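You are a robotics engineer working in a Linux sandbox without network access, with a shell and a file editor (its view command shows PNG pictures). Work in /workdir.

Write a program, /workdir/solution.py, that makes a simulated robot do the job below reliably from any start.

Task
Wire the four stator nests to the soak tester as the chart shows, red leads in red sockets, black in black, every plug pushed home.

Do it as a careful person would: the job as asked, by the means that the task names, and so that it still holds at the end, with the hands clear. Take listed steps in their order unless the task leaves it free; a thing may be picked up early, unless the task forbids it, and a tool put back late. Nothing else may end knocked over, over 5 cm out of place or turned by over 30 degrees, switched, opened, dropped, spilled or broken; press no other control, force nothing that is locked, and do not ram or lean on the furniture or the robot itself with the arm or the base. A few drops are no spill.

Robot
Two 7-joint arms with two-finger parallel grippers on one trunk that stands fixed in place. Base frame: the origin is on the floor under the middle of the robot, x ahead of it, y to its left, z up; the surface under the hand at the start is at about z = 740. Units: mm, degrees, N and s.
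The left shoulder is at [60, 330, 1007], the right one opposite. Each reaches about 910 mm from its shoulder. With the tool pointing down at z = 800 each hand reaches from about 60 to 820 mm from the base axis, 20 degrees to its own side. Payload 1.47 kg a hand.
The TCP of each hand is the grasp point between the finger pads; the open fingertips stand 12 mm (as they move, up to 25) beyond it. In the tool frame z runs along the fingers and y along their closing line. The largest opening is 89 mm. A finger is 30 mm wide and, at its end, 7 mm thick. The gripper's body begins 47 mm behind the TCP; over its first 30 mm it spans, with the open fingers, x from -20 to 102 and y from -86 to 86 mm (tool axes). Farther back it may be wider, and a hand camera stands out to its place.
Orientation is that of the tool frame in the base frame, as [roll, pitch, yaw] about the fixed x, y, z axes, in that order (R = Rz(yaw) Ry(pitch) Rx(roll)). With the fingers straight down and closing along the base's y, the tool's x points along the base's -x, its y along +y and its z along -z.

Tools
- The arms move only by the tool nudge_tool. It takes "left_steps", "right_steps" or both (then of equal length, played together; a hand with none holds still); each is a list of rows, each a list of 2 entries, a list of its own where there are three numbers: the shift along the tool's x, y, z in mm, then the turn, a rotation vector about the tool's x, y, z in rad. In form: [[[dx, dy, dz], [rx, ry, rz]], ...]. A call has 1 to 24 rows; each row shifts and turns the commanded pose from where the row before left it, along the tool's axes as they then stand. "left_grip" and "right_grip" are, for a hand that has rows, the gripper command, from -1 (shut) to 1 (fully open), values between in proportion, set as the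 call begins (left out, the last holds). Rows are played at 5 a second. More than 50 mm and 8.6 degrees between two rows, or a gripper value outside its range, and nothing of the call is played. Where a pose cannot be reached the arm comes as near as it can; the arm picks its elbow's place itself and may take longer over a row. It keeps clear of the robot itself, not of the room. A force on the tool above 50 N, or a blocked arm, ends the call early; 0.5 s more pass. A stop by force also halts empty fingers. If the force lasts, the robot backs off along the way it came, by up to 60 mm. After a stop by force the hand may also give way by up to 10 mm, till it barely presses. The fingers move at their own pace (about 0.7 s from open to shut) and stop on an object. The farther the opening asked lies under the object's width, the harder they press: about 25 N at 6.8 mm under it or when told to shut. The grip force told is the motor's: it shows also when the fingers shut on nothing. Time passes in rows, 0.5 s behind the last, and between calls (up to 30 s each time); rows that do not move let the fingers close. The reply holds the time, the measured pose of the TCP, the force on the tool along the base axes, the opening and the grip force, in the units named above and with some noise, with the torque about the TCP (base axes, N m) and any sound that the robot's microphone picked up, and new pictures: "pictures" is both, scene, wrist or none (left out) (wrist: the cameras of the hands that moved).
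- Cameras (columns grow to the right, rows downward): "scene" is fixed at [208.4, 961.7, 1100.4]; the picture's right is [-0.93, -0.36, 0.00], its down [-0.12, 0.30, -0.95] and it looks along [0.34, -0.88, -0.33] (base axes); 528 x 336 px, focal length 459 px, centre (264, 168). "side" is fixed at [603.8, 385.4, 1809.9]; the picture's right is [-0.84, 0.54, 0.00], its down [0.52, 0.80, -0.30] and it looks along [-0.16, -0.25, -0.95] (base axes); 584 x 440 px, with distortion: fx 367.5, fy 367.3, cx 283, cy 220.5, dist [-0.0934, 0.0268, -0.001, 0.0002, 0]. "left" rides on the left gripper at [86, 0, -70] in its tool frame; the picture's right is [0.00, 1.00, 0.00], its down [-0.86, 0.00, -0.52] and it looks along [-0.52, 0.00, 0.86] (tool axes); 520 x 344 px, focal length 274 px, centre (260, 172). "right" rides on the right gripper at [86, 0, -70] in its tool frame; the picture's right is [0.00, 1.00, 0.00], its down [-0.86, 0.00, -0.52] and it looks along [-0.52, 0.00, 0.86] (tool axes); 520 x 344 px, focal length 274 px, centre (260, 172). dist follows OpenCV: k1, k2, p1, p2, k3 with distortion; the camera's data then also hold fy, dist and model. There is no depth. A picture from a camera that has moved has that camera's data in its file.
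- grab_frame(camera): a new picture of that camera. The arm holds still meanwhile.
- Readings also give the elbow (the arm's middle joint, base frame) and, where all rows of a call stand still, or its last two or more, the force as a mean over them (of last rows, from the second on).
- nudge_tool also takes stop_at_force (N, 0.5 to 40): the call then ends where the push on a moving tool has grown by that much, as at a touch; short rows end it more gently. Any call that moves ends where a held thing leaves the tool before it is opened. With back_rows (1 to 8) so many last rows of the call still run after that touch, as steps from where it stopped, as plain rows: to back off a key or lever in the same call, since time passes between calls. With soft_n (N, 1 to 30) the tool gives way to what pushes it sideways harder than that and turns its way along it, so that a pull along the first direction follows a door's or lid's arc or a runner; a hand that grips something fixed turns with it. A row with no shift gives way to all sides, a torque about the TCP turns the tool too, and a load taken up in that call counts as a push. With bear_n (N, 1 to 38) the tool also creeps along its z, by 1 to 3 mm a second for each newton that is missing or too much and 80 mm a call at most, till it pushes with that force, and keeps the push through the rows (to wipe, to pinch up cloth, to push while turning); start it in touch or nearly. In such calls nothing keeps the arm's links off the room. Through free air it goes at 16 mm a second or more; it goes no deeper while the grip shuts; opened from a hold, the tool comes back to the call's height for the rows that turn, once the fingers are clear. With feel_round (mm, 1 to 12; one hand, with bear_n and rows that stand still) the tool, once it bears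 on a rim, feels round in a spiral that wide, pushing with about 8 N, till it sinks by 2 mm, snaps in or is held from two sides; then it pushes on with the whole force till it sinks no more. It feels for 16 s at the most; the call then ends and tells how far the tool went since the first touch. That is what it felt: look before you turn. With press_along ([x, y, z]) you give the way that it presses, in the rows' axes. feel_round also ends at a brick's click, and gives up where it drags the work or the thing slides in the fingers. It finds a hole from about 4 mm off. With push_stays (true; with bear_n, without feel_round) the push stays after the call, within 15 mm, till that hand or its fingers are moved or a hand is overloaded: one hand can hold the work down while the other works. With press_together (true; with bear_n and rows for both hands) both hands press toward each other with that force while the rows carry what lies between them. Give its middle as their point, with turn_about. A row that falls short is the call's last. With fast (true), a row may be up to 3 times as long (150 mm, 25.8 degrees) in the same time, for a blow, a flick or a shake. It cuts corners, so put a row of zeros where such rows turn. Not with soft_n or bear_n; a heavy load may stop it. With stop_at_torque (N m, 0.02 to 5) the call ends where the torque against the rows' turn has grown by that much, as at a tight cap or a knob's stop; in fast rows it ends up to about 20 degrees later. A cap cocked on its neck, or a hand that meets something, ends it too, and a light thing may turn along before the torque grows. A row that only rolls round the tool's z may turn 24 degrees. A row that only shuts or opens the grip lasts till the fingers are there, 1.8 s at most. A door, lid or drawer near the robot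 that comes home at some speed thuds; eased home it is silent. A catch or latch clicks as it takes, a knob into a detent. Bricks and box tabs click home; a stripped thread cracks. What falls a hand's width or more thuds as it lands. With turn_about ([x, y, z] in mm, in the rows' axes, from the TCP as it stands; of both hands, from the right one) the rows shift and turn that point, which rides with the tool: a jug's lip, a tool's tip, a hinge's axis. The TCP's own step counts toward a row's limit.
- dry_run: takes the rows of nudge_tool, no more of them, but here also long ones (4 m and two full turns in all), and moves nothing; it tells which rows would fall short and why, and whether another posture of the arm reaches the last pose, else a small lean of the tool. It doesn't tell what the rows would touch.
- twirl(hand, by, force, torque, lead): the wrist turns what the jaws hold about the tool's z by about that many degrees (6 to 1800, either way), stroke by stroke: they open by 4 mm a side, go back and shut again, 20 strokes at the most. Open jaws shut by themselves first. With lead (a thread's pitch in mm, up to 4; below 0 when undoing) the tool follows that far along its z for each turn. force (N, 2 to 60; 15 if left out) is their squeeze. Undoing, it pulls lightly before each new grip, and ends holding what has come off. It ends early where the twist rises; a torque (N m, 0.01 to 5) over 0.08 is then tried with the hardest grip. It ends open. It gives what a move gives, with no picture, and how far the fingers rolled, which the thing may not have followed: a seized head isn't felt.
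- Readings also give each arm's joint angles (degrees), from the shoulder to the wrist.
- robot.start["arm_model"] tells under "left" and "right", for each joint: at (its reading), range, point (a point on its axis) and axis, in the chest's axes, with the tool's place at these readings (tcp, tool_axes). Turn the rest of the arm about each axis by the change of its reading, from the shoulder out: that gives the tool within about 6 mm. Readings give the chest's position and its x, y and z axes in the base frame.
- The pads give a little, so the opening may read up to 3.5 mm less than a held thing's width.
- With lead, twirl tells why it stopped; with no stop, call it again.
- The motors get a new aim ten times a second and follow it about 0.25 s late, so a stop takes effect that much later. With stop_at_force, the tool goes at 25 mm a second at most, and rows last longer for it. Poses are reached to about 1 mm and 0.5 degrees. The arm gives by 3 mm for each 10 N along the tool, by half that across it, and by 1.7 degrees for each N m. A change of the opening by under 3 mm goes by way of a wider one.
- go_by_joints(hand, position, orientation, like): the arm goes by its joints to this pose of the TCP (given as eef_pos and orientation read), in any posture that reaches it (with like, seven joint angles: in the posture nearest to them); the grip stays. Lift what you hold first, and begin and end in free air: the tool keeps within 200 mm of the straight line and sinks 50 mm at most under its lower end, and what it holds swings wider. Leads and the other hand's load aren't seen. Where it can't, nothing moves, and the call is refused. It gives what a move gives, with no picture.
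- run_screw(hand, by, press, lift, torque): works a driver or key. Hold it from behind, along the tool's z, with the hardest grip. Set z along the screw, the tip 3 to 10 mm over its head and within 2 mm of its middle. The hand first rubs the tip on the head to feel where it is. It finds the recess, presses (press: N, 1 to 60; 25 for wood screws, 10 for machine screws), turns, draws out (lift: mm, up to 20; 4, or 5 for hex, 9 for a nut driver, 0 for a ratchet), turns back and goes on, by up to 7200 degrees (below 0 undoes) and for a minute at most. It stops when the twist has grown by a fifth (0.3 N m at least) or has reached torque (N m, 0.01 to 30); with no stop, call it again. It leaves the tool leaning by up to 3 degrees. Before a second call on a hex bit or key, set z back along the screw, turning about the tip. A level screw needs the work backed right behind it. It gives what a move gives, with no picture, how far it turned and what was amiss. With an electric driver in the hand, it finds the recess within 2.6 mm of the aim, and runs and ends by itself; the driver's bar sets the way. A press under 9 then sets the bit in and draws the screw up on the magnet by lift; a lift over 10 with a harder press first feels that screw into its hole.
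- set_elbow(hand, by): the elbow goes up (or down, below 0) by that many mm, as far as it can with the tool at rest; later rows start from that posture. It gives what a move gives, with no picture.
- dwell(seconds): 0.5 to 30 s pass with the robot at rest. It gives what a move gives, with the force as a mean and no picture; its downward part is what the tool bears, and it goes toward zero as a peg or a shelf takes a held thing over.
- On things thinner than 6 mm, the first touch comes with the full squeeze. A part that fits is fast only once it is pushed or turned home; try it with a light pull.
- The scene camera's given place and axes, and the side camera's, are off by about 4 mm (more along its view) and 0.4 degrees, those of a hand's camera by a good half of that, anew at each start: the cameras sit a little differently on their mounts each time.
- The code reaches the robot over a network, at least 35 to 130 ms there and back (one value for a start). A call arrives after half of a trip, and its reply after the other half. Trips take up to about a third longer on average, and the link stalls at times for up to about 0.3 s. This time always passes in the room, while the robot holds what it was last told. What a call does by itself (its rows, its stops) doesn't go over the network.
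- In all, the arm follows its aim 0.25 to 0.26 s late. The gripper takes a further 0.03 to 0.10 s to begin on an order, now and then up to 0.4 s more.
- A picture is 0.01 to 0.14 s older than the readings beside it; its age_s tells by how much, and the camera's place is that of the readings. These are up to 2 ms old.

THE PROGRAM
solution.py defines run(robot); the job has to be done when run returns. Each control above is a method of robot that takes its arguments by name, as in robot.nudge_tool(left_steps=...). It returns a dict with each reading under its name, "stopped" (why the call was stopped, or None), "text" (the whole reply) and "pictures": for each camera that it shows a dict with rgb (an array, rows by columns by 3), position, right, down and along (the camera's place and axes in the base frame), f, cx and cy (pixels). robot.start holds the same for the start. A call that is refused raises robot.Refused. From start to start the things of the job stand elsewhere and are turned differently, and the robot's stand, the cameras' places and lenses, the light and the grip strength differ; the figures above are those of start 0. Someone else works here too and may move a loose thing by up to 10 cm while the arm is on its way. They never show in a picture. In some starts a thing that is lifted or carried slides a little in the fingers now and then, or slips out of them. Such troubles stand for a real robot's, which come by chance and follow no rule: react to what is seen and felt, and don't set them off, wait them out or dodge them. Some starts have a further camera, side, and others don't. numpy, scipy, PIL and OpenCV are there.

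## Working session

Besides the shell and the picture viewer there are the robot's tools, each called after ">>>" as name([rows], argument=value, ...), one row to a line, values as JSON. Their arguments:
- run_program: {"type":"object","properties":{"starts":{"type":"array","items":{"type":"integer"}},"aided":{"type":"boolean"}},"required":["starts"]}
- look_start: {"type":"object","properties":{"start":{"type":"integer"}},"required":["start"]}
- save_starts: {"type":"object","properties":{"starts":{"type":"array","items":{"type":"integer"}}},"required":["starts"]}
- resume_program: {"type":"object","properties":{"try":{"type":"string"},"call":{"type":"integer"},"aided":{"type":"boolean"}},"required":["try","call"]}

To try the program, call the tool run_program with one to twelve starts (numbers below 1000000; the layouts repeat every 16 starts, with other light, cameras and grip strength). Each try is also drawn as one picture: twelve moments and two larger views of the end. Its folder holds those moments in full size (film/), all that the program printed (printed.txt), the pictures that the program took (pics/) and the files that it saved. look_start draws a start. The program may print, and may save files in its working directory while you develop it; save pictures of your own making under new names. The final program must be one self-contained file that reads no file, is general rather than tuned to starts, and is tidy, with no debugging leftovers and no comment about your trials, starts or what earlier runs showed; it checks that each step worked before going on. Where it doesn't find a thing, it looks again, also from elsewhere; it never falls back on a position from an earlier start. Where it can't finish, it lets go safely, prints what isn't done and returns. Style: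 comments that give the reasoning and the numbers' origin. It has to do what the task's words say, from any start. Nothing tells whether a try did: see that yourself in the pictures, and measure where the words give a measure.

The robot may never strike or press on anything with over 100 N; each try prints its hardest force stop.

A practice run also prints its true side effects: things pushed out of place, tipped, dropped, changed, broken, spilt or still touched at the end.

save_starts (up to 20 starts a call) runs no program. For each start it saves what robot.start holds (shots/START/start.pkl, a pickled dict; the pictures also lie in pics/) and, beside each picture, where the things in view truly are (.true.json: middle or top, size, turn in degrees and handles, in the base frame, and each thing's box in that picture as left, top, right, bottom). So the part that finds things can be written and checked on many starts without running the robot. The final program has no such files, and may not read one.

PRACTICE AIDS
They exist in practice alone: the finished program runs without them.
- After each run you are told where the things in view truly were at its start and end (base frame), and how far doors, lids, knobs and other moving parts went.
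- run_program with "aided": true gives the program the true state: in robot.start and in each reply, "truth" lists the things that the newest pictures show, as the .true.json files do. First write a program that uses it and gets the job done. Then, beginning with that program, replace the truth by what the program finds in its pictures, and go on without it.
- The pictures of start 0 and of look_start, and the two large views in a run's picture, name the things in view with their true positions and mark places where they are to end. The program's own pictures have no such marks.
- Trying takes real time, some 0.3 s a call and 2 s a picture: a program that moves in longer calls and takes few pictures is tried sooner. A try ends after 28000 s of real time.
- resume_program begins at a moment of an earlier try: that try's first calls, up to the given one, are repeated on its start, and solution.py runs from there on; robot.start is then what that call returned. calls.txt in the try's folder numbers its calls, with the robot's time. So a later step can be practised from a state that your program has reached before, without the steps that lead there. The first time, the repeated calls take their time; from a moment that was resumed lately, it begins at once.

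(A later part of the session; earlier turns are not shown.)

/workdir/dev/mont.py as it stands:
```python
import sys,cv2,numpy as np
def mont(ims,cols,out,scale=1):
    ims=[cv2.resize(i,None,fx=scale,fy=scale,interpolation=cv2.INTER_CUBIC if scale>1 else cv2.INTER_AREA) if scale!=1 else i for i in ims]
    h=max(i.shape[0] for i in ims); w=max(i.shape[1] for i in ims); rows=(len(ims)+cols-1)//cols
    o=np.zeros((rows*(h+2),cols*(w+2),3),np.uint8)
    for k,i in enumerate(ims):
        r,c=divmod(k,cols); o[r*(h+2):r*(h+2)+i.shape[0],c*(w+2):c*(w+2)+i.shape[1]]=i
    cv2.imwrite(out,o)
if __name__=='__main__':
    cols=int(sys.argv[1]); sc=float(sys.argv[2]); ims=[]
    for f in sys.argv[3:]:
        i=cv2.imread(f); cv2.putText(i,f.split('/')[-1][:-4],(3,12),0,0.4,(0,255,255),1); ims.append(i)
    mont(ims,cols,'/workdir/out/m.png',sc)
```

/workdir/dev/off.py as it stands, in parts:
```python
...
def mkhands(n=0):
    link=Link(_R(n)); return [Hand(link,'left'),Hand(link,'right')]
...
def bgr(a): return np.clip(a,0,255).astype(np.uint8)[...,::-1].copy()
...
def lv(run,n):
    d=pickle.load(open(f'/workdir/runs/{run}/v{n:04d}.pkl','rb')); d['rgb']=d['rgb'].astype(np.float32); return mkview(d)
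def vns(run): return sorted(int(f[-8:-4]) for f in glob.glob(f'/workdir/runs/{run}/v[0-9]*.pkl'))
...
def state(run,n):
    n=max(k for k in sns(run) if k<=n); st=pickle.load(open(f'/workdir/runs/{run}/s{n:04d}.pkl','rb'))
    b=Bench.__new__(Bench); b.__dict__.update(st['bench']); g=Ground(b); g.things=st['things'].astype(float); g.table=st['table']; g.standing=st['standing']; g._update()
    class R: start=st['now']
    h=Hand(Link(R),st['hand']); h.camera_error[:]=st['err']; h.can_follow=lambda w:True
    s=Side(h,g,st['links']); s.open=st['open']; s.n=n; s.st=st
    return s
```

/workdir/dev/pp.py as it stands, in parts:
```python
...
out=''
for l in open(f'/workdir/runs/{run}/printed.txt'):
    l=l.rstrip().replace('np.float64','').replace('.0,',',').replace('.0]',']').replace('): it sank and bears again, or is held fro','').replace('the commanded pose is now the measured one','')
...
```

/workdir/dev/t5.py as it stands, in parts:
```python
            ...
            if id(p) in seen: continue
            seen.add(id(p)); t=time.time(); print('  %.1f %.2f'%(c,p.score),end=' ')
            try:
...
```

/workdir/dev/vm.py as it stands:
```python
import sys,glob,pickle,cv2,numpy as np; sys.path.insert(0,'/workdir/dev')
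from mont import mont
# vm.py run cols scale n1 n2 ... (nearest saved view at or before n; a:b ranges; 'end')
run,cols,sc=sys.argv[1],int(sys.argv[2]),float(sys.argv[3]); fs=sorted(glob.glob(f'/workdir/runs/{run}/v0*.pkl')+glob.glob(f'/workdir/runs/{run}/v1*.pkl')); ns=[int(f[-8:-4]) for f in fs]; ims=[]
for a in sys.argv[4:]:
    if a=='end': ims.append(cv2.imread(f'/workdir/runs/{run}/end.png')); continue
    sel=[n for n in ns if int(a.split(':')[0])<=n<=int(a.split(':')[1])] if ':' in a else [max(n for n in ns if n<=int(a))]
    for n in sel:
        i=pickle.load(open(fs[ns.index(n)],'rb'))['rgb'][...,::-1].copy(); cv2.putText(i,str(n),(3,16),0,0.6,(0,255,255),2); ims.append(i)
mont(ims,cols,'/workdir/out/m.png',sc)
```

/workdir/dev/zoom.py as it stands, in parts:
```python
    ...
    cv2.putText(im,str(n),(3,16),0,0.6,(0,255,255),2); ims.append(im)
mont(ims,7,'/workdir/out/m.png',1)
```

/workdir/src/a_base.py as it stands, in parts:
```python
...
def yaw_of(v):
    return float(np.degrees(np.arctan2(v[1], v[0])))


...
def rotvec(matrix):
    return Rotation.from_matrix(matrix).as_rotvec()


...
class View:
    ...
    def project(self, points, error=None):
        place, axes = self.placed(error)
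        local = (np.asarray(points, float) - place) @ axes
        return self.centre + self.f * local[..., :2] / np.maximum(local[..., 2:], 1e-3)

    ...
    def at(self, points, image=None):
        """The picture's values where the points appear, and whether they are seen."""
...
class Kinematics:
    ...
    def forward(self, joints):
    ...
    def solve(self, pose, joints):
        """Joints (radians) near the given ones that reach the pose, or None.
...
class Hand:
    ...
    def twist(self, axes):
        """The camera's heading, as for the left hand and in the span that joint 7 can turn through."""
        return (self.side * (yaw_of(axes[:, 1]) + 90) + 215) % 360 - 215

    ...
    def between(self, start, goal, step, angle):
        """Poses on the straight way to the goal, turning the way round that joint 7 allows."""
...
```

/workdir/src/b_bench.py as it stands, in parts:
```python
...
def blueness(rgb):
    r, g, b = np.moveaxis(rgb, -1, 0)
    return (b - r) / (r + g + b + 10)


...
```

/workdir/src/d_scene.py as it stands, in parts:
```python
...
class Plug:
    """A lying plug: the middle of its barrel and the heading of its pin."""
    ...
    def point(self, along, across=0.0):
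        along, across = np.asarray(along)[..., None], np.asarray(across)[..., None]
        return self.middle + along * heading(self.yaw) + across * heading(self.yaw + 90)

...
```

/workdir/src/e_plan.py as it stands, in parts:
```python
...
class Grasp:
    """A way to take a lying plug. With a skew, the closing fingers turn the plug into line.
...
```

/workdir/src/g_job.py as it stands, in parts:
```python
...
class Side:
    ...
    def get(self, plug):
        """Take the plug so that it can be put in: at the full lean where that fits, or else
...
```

```bash
cd /workdir && cat > dev/t11.py <<'E'
exec(open('/workdir/dev/off.py').read())
import re,ast
def parse(run):
    out=[]
    for l in open(f'/workdir/runs/{run}/log.txt'):
        m=re.match(r'(\d+) ([\d.]+) (\w+) (\w) n=(\d+) (\[.*?\]) (\[.*?\]) F(\[.*?\]) w([\d.]+) J(\[.*?\])(.*)',l)
        if m: out.append(dict(n=int(m[1]),t=float(m[2]),c=m[3],h=m[4],rows=int(m[5]),p=np.array(eval(m[6])),R=Rotation.from_euler('xyz',eval(m[7]),degrees=True).as_matrix(),J=np.array(eval(m[10]),float),txt=m[11]))
    return out
def track(arm,j,poses,W=np.ones(7),damp=1e-3,L=300):
    for pose in poses:
        for it in range(6):
            tcp,tool,pts,ax=arm.forward(j)
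            miss=np.r_[(pose[0]-tcp)/L,rotvec(pose[1]@tool.T)]
            if np.abs(miss).max()<2e-3: break
            Jm=np.vstack([np.cross(ax,tcp-pts).T/L,ax.T])*W
            mv=W*(Jm.T@np.linalg.solve(Jm@Jm.T+damp*np.eye(6),miss))
            j=np.clip(j+mv,arm.low,arm.high)
    return j
if __name__=='__main__':
  for run,n in(('012_start7',7),('012_start9',9)):
    H=dict(zip('lr',mkhands(n))); prev={}
    for e in parse(run):
        a=prev.get(e['h']); prev[e['h']]=e
        if a is None or e['c']!='nudge' or e['rows']<4: continue
        h=H[e['h']]; way=h.between((a['p'],a['R']),(e['p'],e['R']),20,4)
        if np.abs(e['J']-a['J']).max()<25: continue
        j=np.degrees(track(h.arm,np.radians(a['J']),way))
        d=np.abs(j-e['J']).max()
        print(e['n'],e['rows'],'%.0f'%d, *( (a['J'].astype(int).tolist(),e['J'].astype(int).tolist(),j.astype(int).tolist()) if d>25 else ()),end='\n' if d>25 else ' | ')
E
python3 dev/t11.py | cut -c1-330 | head -60
```

```text
7 5 2 | 10 13 1 | 13 7 2 | 16 11 2 | 18 11 1 | 21 5 14 | 28 7 2 | 31 11 1 | 33 13 2 | 36 16 2 | 39 8 3 | 50 5 1 | 53 7 2 | 63 7 3 | 72 11 1 | 73 13 2 | 75 21 4 | 84 16 1 | 91 24 3 | 103 24 8 | 104 24 148 [52, 38, -63, 88, 35, 74, -48] [-65, 39, 97, 116, -58, 50, -141] [67, 0, -50, 120, 0, 31, -175]
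105 11 2 | 114 4 1 | 115 4 1 | 125 6 1 | 136 11 3 | 139 19 4 | 148 4 0 | 151 16 1 | 159 24 1 | 175 10 1 | 192 24 66 [68, 46, -52, 121, -37, 44, 129] [60, 5, -43, 113, 3, 66, -14] [126, -13, -103, 112, -15, 67, 0]
193 24 8 | 194 8 0 | 206 13 0 | 213 8 2 | 222 11 1 | 223 13 3 | 225 19 1 | 237 16 1 | 245 24 2 | 246 7 1 | 253 6 1 | 257 10 0 | 266 24 4 | 267 24 5 | 268 8 0 | 278 16 1 | 285 9 1 | 297 10 1 | 300 8 1 | 311 9 1 | 331 11 1 | 332 13 0 | 334 19 3 | 346 16 2 | 354 24 1 | 355 7 1 | 362 6 1 | 366 10 0 | 379 24 5 | 380 24 4 | 381 11 1 |
508 11 1 | 516 4 2 | 517 4 1 | 527 7 1 | 536 11 2 | 537 13 2 | 539 19 0 | 544 4 0 | 547 16 1 | 554 24 8 | 565 24 6 | 566 24 47 [-88, -14, 96, 115, 14, 67, -23] [-41, 10, 79, 121, -46, 45, -103] [-87, -3, 122, 122, -30, 37, -113]
567 8 0 | 587 8 1 | 598 11 1 | 599 13 2 | 601 19 1 | 607 4 0 | 610 16 1 | 617 24 154 [-3, 28, -34, 89, 39, 90, -135] [-82, -76, 89, 134, 29, 35, 60] [-108, -59, 105, 98, 175, -45, -94]
628 24 27 [-97, -82, 111, 130, 38, 21, 69] [-88, -7, 92, 117, 6, 64, -36] [-60, 1, 68, 117, -3, 64, -28]
629 24 20 | 630 8 1 | 646 7 1 | 669 11 2 | 672 19 4 | 683 24 5 | 684 17 92 [30, -3, -25, 142, 40, 11, -53] [-21, 29, 44, 113, -70, 94, 144] [-97, -63, 101, 119, 2, 54, 96]
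701 8 2 | 711 16 4 | 722 21 154 [19, 34, -29, 119, 164, 32, -153] [70, 87, -85, 106, 36, 44, 64] [34, 75, -59, 51, 175, -62, -89]
735 8 1 | 745 21 1 | 774 8 3 | 785 19 1 | 800 10 2 | 807 19 8 | 821 8 3 | 831 24 5 | 847 8 3 | 858 24 1 | 870 10 1 | 897 13 2 | 12 13 2 | 15 7 0 | 18 9 1 | 20 13 3 | 23 5 1 | 26 13 1 | 29 7 1 | 32 11 3 | 34 11 1 | 41 8 1 | 52 5 2 | 55 7 3 | 65 7 1 | 75 11 2 | 78 21 245 [-13, 38, -30, 52, 77, 114, -100] [-65, 24, 72, 138, -71, 13
87 4 2 | 88 4 1 | 98 24 24 | 99 9 0 | 113 24 34 [-122, -73, 114, 108, 3, 26, 92] [-143, -17, 141, 102, 12, 64, -41] [-173, -13, 175, 102, 1, 63, -33]
114 24 9 | 115 12 28 [-121, 18, 135, 133, -18, 32, -170] [-104, 10, 124, 154, -58, 3, -134] [-128, 7, 151, 156, -38, 0, -149]
124 4 3 | 135 7 1 | 145 11 1 | 148 24 107 [-16, 32, -28, 62, 74, 98, -96] [-77, 26, 78, 140, -68, 13, -143] [4, 2, 8, 144, 39, 3, -175]
157 4 2 | 158 4 1 | 168 24 5 | 181 8 0 | 192 24 1 | 208 10 1 | 215 24 16 | 216 24 2 | 217 12 16 | 223 4 1 | 249 11 2 | 252 19 1 | 258 4 1 | 269 24 16 | 270 11 19 | 293 4 27 [21, 60, -9, 67, 142, -94, -43] [36, 60, -45, 62, 163, -95, -67] [24, 53, -17, 63, 145, -95, -54]
299 8 3 | 310 24 2 | 311 7 1 | 328 10 1 | 333 24 18 | 334 24 7 | 335 8 2 | 347 16 1 | 354 7 1 | 367 11 5 | 368 13 0 | 370 19 2 | 379 4 0 | 382 16 2 | 386 5 1 | 389 24 8 | 390 13 2 | 399 24 4 | 400 24 0 | 401 14 4 | 414 6 1 | 417 8 0 | 428 5 1 | 431 7 2 | 434 8 2 | 441 8 1 | 452 11 2 | 455 24 4 | 465 4 1 | 466 4 84 [4, 9, 19, 139
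478 6 0 | 481 8 1 | 494 5 11 | 506 23 0 | 509 19 2 | 533 6 1 | 536 8 2 | 548 19 61 [7, 6, -31, 111, 32, 80, -124] [98, -6, -68, 126, -9, 26, -174] [37, -2, -8, 126, 0, 26, -175]
549 5 143 [98, -6, -68, 126, -9, 26, -174] [158, -24, -135, 128, -64, 11, -133] [19, 15, 8, 133, -9, 0, -175]
561 4 1 | 563 23 1 | 566 24 2 | 580 4 1 | 581 4 1 | 592 21 5 | 610 24 1 | 614 8 1 | 626 21 1 | 647 24 1 | 651 8 0 | 663 21 3 | 683 24 0 | 687 8 0 | 699 19 59 [13, 6, -38, 111, 32, 80, -125] [103, -6, -74, 125, -10, 27, -174] [43, -1, -14, 125, 0, 26, -175]
700 5 141 [103, -6, -74, 125, -10, 27, -174] [158, -24, -134, 128, -66, 11, -131] [20, 15, 6, 134, -8, 0, -175]
705 4 1 | 707 23 0 | 710 19 4 | 736 21 3 | 751 8 1 | 762 19 51 [16, 6, -41, 111, 33, 80, -124] [98, -6, -69, 126, -10, 26, -174] [47, -2, -18, 126, 0, 25, -175]
763 5 142 [98, -6, -69, 126, -10, 26, -174] [158, -23, -134, 128, -62, 11, -134] [19, 15, 7, 133, -8, 1, -175]
769 4 1 | 771 23 2 | 774 19 11 | 794 8 2 | 804 7 2 | 813 11 0 | 816 24 8 | 823 4 6 | 824 4 10 | 835 24 1 | 850 10 1 | 859 24 8 | 860 24 2 | 861 12 47 [28, -7, -3, 127, -6, 32, -168] [77, 2, -40, 146, -34, 4, -139] [29, 2, 6, 144, -41, 4, -132]
870 4 3 | 871 4 1 | 885 11 2 | 888 11 0 | 
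```

```bash
cd /workdir && cat > dev/t12.py <<'E'
exec(open('/workdir/dev/off.py').read())
import re
ims=[]
for run,ns in (('012_start7',[90,158,244,353,453,553,616]),('012_start9',[97,167,268,388,474,529,591,735,834])):
    V=vns(run)
    for n in ns:
        s=state(run,n); k=[v for v in V if v<=n][-2:]
        v=lv(run,k[0]); im=bgr(255*(v.rgb/255)**0.7)
        if s.open:
            q=v.project(s.bench.sockets[s.open[0]]).astype(int); cv2.circle(im,tuple(q),8,(0,255,0),1)
        cv2.putText(im,f'{run[-1]}:{n}',(3,16),0,0.6,(0,255,255),2); ims.append(im[:300,60:460])
mont(ims,4,'/workdir/out/m.png',1)
E
python3 dev/t12.py
```

```text
(no output)
```

View /workdir/out/m.png

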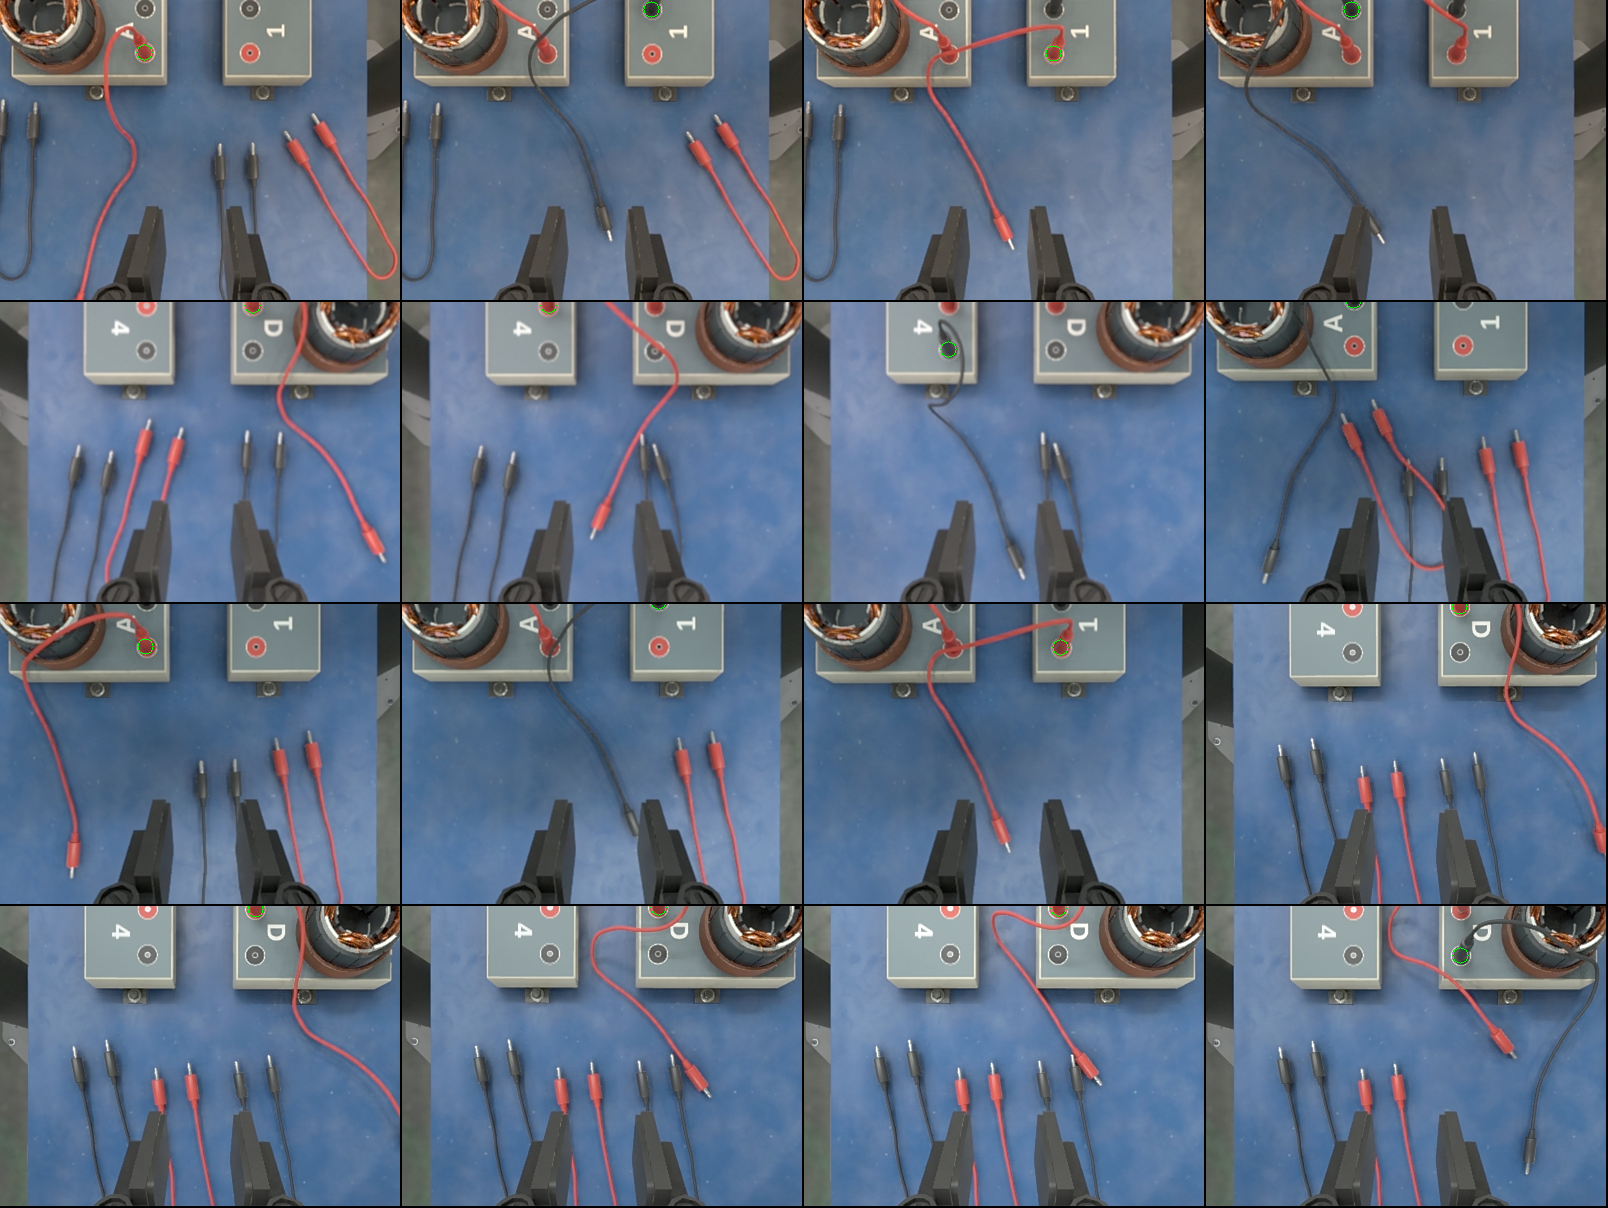

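```bash
cd /workdir && cat > dev/t13.py <<'E'
exec(open('/workdir/dev/off.py').read())
h=mkhands(0)[0]
seeds={'U':[30,25,-25,110,25,70],'I':[65,70,-60,105,0,45],'O':[-10,40,-20,100,70,80]}
def sol(pose,k): return h.arm.solve(pose,np.radians(seeds[k]+[h.twist(pose[1])+20]))
for x,y in((450,280),(450,400),(450,520),(600,280),(600,400),(600,520),(750,280),(750,400),(750,520)):
    print(x,y)
    for yaw in (-135,-105,-75,-45,-20,0,20,45,60,75,90,105,120):
        g=Grasp(Plug(0,[x,y,746.],yaw)); o='%5d'%yaw
        for k in 'UI':
            j=sol(g.pose,k)
            o+='  '+k+(' none'.ljust(40) if j is None else ' '.join('%4d'%a for a in np.degrees(j))+' w%4d'%(h.arm.forward(j)[2][5][2]-740))
        if (x,y) in((450,400),(600,400),(600,520),(750,400)): print(o)
E
python3 dev/t13.py
```

```text
450 280
450 400
 -135  U -12   53  -14   82   27  105 -171 w 213  I -13   53  -12   82   26  104 -170 w 213
 -105  U -13   45  -22  102   46   95 -165 w 212  I -11   45  -25  101   48   96 -166 w 212
  -75  U -11   34  -29  124   66   83 -163 w 211  I -30   30   -8  125   59   74 -159 w 210
  -45  U   0   25  -40  146   94   74 -163 w 212  I -26   51  -23  132  -86  -78   -1 w  83
  -20  U  36   27  -62  162  129   74 -158 w 210  I -12   53  -26  153  -52  -90   -4 w  83
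    0  U -27   50    3  163  -20  -90  -15 w  85  I -28   50    4  163  -20  -90  -17 w  86
   20  U none                                     I  61   72  -45  167   14  -76   68 w 124
   45  U  19   13   -6  157 -115   54  171 w 214  I  96   70  -57  165   12  -22   92 w 152
   60  U  68   27  -49  149  -86   39  165 w 212  I 100   67  -62  157    6    2  101 w 162
   75  U  66   32  -46  142  -60   43  153 w 207  I  95   64  -64  147    1   23  109 w 170
   90  U  59   36  -40  132  -42   52  146 w 203  I  86   61  -62  135    0   41  115 w 176
  105  U  50   40  -35  121  -30   63  143 w 201  I  74   60  -59  122    0   56  120 w 182
  120  U  41   44  -30  109  -21   75  144 w 202  I  62   59  -54  110    1   71  126 w 188
450 520
600 280
600 400
 -135  U none                                     I none                                   
 -105  U -19   67  -13   58   51  105 -145 w 203  I -20   67  -12   58   50  104 -145 w 203
  -75  U -17   47  -15   97   69   81 -146 w 203  I -33   45    4   98   57   71 -142 w 201
  -45  U -11   33  -16  122   97   62 -150 w 206  I -57   61   24  100 -114  -42   31 w  92
  -20  U  -1   26  -16  134  131   50 -157 w 209  I  -9   50  -20  130  -48  -70   12 w  84
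    0  U -24   46   11  142  -11  -66  -10 w  84  I  20   55  -36  139  -16  -74   29 w  91
   20  U  54   68  -54  144    2  -55   61 w 117  I  50   64  -50  143    5  -56   54 w 111
   45  U  76   80  -74  135  -44  -17  133 w 194  I  74   73  -61  139    8  -15   82 w 140
   60  U  66   56  -60  125  -52   16  135 w 196  I  76   73  -64  130    3    8   94 w 153
   75  U  56   52  -48  115  -40   38  130 w 191  I  71   71  -63  117    0   30  102 w 163
   90  U  47   54  -39  100  -30   56  128 w 189  I  62   71  -59  102    0   50  109 w 170
  105  U  37   60  -33   83  -23   74  129 w 190  I  51   72  -54   83    0   70  115 w 177
  120  U  28   70  -30   60  -16   93  131 w 192  I  37   77  -49   60    1   91  122 w 183
600 520
 -135  U none                                     I none                                   
 -105  U none                                     I none                                   
  -75  U -29   59  -16   75   63   93 -143 w 201  I -45   57    7   76   46   82 -137 w 197
  -45  U -23   42  -19  107   86   71 -145 w 203  I -54   71   14   70 -124  -60   47 w 104
  -20  U -17   32  -16  124  113   55 -150 w 206  I -29   55  -17  112  -67  -66   20 w  87
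    0  U -69   55   37  136  -23  -47  -35 w  95  I  -2   57  -35  128  -34  -74   27 w  90
   20  U  14   55  -36  137   -5  -65   33 w  94  I  24   63  -47  136   -8  -66   47 w 104
   45  U  58   86  -72  136  -21  -35  108 w 169  I  52   72  -59  137    4  -33   74 w 131
   60  U  58   73  -71  127  -49   -7  134 w 195  I  59   74  -63  132    2   -9   87 w 146
   75  U  48   57  -56  118  -45   21  129 w 190  I  59   73  -63  122    0   14   97 w 157
   90  U  40   56  -46  106  -34   42  125 w 186  I  53   71  -61  108   -1   36  104 w 164
  105  U  31   59  -39   90  -26   61  124 w 186  I  43   72  -57   91   -2   57  110 w 171
  120  U  21   67  -34   69  -19   81  125 w 187  I  30   75  -51   69   -1   78  116 w 178
750 280
750 400
 -135  U none                                     I none                                   
 -105  U none                                     I none                                   
  -75  U -21   73   -6   47   65   84 -123 w 184  I -28   73    9   48   51   78 -120 w 182
  -45  U -18   50   -1   90   89   51 -133 w 194  I -69   86   66   96  -23   18  -73 w 130
  -20  U -17   44    7  101  124   30 -150 w 206  I -29   59    8   98  -57  -40   16 w  85
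    0  U -27   56   23  112   -2  -44  -22 w  88  I   6   57  -22  110  -18  -49   26 w  90
   20  U  33   63  -40  112    9  -37   38 w  97  I  36   66  -45  113    4  -36   47 w 104
   45  U  52   74  -62  104  -21    0  101 w 162  I  54   78  -61  105    7   -1   77 w 134
   60  U  46   68  -52   92  -28   24  110 w 171  I  53   79  -62   93    3   22   89 w 148
   75  U  37   70  -43   74  -25   49  111 w 172  I  46   81  -60   74    1   46   97 w 157
   90  U  24   84  -38   37  -19   78  110 w 172  I  29   89  -56   38    0   77  104 w 165
  105  U none                                     I none                                   
  120  U none                                     I none                                   
750 520
```

```bash
cd /workdir && grep -h -E "slip|loose" runs/012_start7/printed.txt | cut -c1-70 | tr '\n' ';' | cut -c1-2600; echo; awk '$1>=645 && $1<=668' runs/012_start7/log.txt | cut -c1-125; python3 dev/vm.py 012_start7 3 1 648 655 662 666
```

```text
[69 67] slip -1.5 0.19 12.4;[89 96] loose [(305, np.float64(0.95), 0.83)] of 3;[100 113] slip -1.25 0.22 12.5;[133 162] slip -1.25 0.18 12.3;[156 195] loose [(236, np.float64(0.93), 0.0)] of 3;[177 223] slip 3.75 0.39 12.5;[181 226] slip 4.25 0.44 12.4;[185 229] slip 3.25 0.41 12.4;[189 232] slip -0.25 0.44 12.4;[219 276] slip -0.25 0.16 12.4;[242 308] loose [(201, np.float64(0.96), 0.0)] of 1;[259 333] slip 6.0 0.43 12.2;[263 337] slip 1.0 0.52 12.1;[291 378] slip -1.25 0.15 12.2;[328 418] slip 1.5 0.18 12.2;[351 450] loose [(236, np.float64(0.92), 0.0)] of 1;[368 474] slip -4.5 0.46 12.4;[372 477] slip -4.25 0.49 12.3;[376 481] slip -1.5 0.44 12.5;[429 544] slip 0.25 0.19 12.3;[452 576] loose [(293, np.float64(0.94), 0.77)] of 3;[484 616] loose [(295, np.float64(0.95), 0.0)] of 3;[503 642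] slip 1.0 0.18 12.5;[533 687] slip -0.75 0.25 12.4;[552 716] loose [(235, np.float64(0.95), 0.0)] of 1;[562 731] slip 1.0 0.21 12.3;[595 777] slip 0.75 0.41 12.4;[615 805] loose [(239, np.float64(0.89), 0.65)] of 2;[625 821] slip -1.0 0.19 11.9;[662 870] slip 3.25 0.89 12.5;[666 873] slip -0.5 0.86 12.6;[719 976] slip -1.5 0.19 12.4;[752 1021] slip -2.25 0.19 12.5;[756 1024] slip -0.5 0.2 12.5;[804 1069] slip -0.5 0.19 12.4;[876 1153] slip 0.0 0.2 12.5;

645 dry ok
646 854.1 nudge r n=7 [649.6, -382.0, 800.1] [-179.3, -59.9, 107.1] F[0.4, 0.5, 0.6] w27.8 J[-19, 77, -11, 35, 54, 112, -133]
648 855.8 nudge r n=3 [635.4, -338.0, 781.3] [180.0, -60.2, 108.6] F[-0.4, -0.9, -0.3] w27.8 J[-13, 68, -12, 55, 53, 104, -14
649 856.7 nudge r n=2 [634.4, -336.9, 779.6] [179.7, -59.8, 108.8] F[-0.2, -0.4, 0.0] w27.8 J[-13, 67, -12, 57, 53, 103, -141
650 857.7 nudge r n=2 [634.4, -338.3, 780.7] [180.0, -60.2, 109.0] F[-0.6, -0.4, 0.8] w27.8 J[-13, 68, -11, 55, 53, 104, -140
651 859.4 nudge r n=8 [634.6, -338.8, 772.4] [-179.9, -60.2, 109.0] F[0.5, -1.0, 1.8] w27.8 J[-14, 69, -11, 54, 53, 104, -140
652 860.2 nudge r n=1 [635.0, -337.6, 773.5] [-179.9, -60.3, 109.0] F[0.0, -0.8, 0.2] w27.8 J[-14, 69, -11, 54, 53, 104, -140
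653 860.9 nudge r n=1 [634.5, -337.8, 782.2] [-179.8, -60.2, 108.9] F[0.0, 0.3, 0.4] w27.8 J[-14, 68, -11, 55, 53, 104, -140]
654 862.1 nudge r n=3 [649.2, -382.3, 802.2] [-180.0, -59.7, 107.5] F[0.4, 0.5, 0.6] w27.8 J[-20, 75, -10, 38, 52, 111, -134]
656 863.7 nudge r n=3 [635.1, -337.3, 780.8] [179.9, -60.1, 108.8] F[-0.2, -0.1, 0.1] w27.8 J[-14, 67, -10, 56, 52, 103, -140
657 864.6 nudge r n=2 [634.8, -339.2, 779.8] [179.9, -60.1, 108.7] F[-0.8, 0.0, 0.5] w27.8 J[-14, 68, -10, 55, 52, 103, -140]
658 865.6 nudge r n=2 [635.1, -337.7, 780.7] [179.9, -60.1, 109.3] F[-0.5, -1.1, 1.4] w27.8 J[-14, 68, -10, 55, 52, 104, -140
659 867.8 nudge r n=8 [634.8, -337.4, 765.6] [-180.0, -60.1, 109.2] F[-0.7, 0.0, 0.1] w28.5 J[-14, 70, -9, 54, 51, 103, -140]
660 868.5 nudge r n=1 [634.9, -337.5, 766.5] [179.9, -60.1, 109.3] F[-0.8, -0.8, -0.2] w28.2 J[-14, 70, -9, 54, 51, 103, -140
661 869.7 nudge r n=1 [634.8, -337.4, 766.5] [179.9, -60.1, 109.3] F[0.3, -0.7, -0.6] w12.5 J[-14, 70, -9, 54, 51, 103, -140]
663 870.8 nudge r n=1 [634.8, -337.4, 766.5] [179.9, -60.1, 109.3] F[-0.7, -0.3, 0.5] w16.6 J[-14, 70, -9, 54, 51, 103, -140]
664 871.7 nudge r n=2 [633.6, -334.3, 766.6] [179.9, -60.1, 109.3] F[0.7, 0.3, 0.0] w16.6 J[-14, 69, -9, 55, 51, 102, -141] 
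665 872.7 nudge r n=1 [633.6, -334.3, 766.6] [179.9, -60.1, 109.3] F[0.7, -0.2, 0.7] w12.6 J[-14, 69, -9, 55, 51, 102, -141] 
667 873.7 nudge r n=2 [634.2, -334.8, 796.8] [179.8, -60.1, 109.3] F[0.7, -0.5, 0.8] w12.6 J[-14, 65, -9, 57, 51, 104, -139] 
668 dry ok
```

View /workdir/out/m.png

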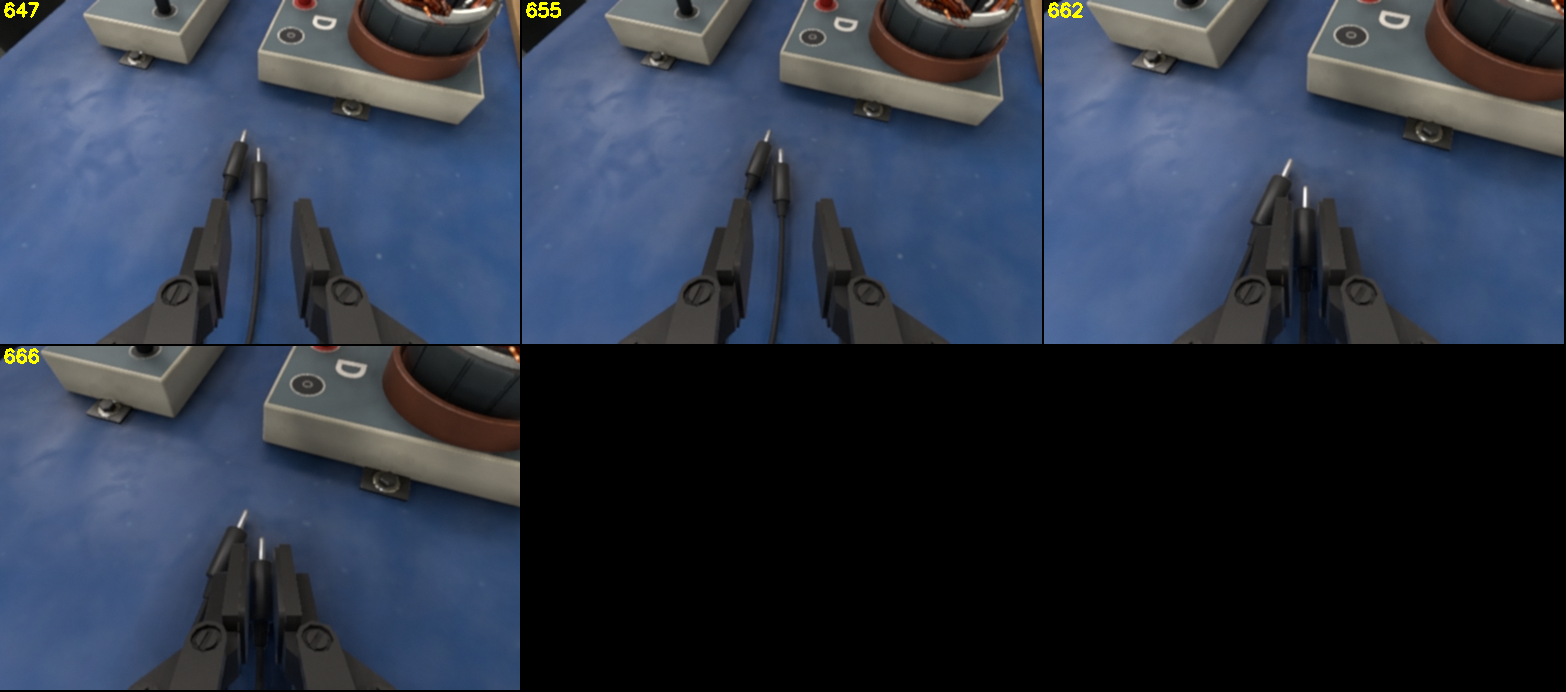

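```bash
cd /workdir && cat > dev/t14.py <<'E'
exec(open('/workdir/dev/off.py').read())
import re
def cases(runs):
    for run in runs:
        for l in open(f'/workdir/runs/{run}/printed.txt'):
            m=re.match(r'\[(\d+) \d+\] slip (\S+) (\S+)',l)
            if m: yield run,int(m[1]),float(m[2]),float(m[3])
hold=Grasp(Plug(0,[0,0,6.],0)).hold
def strip(v,along,across):
    tip=v.tcp+v.tool@hold.tip; tip[2]=746.0
    return v.at(Plug(None,tip,yaw_of(v.tool[:,1])+90).point(along[:,None],across))[0]
def newslip(rgb,along,across):
    blue=blueness(rgb); step=along[1]-along[0]
    best=None
    for off in np.arange(-1.5,1.6,0.5):
        d=np.abs(across-off)
        prof=blue[:,(d>3.5)&(d<5.5)].mean(1)-blue[:,d<1.3].mean(1)
        pat=np.repeat([0.,1,0],[24,46,24]); pat-=pat.mean(); pat/=np.linalg.norm(pat)
        w=np.lib.stride_tricks.sliding_window_view(prof,len(pat))
        sc=w@pat; i=sc.argmax(); c=sc[i]/np.linalg.norm(w[i]-w[i].mean())
        if best is None or sc[i]>best[0]: best=(sc[i],along[i+70],c,off)
    return best
if __name__=='__main__':
    ims=[]; along,across=np.arange(-32,20,0.25),np.arange(-8,8.1,0.25)
    for run,n,s,mf in cases(sys.argv[1:]):
        v=lv(run,n); rgb=strip(v,along,across); b=newslip(rgb,along,across)
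        im=bgr(255*(rgb/255)**0.6)[::-1].copy()
        for val,c,x in((s,(0,255,255),0),(b[1],(0,255,0),50)):
            y=int((along[-1]-val)*4); cv2.line(im,(x,y),(x+15,y),c,1)
        im=np.vstack([im,np.zeros((42,im.shape[1],3),np.uint8)])
        for k,t in enumerate((str(n),'%.1f %.1f'%(s,b[1]),'%.1f %.2f'%(b[0],b[2]))): cv2.putText(im,t,(0,220+13*k),0,0.36,(0,255,255),1)
        ims.append(im)
    mont(ims,22,'/workdir/out/m.png',1)
E
python3 dev/t14.py 012_start7 012_start9
```

```text
(no output)
```

View /workdir/out/m.png

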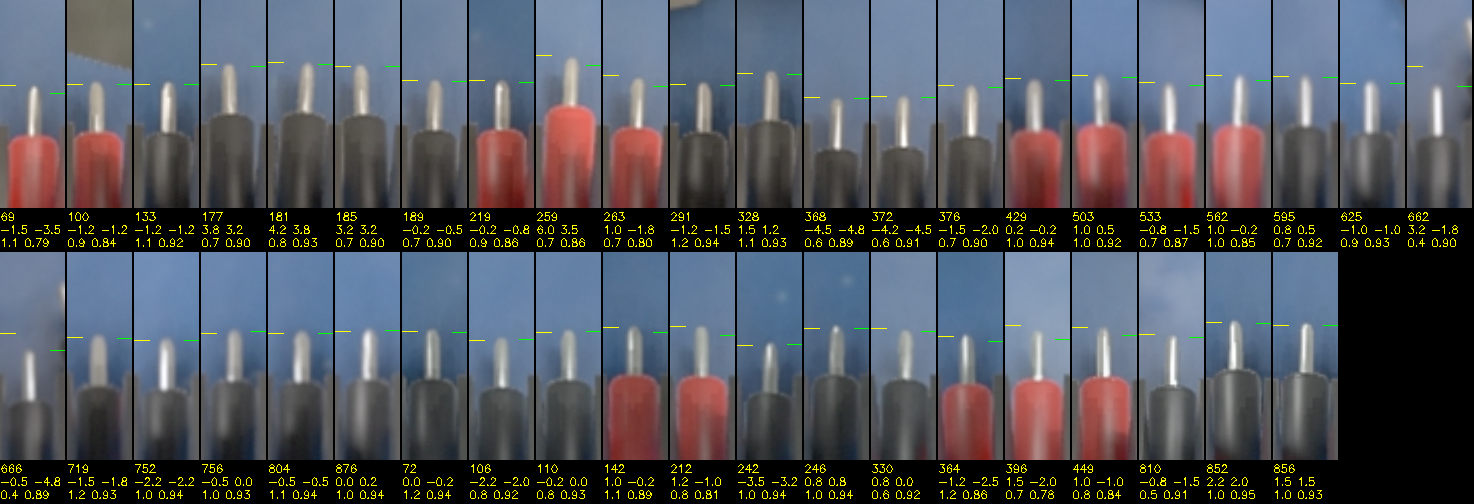

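```bash
cd /workdir && python3 - <<'E'
s=open('dev/t14.py').read()
s=s.replace("blue=blueness(rgb); step","blue=-np.log(rgb[...,:2].min(2)+10); step").replace("[24,46,24]","[24,48,24]").replace("along[i+70]","along[i+72]")
open('dev/t14.py','w').write(s)
E
python3 dev/t14.py 012_start7 012_start9
```

```text
(no output)
```

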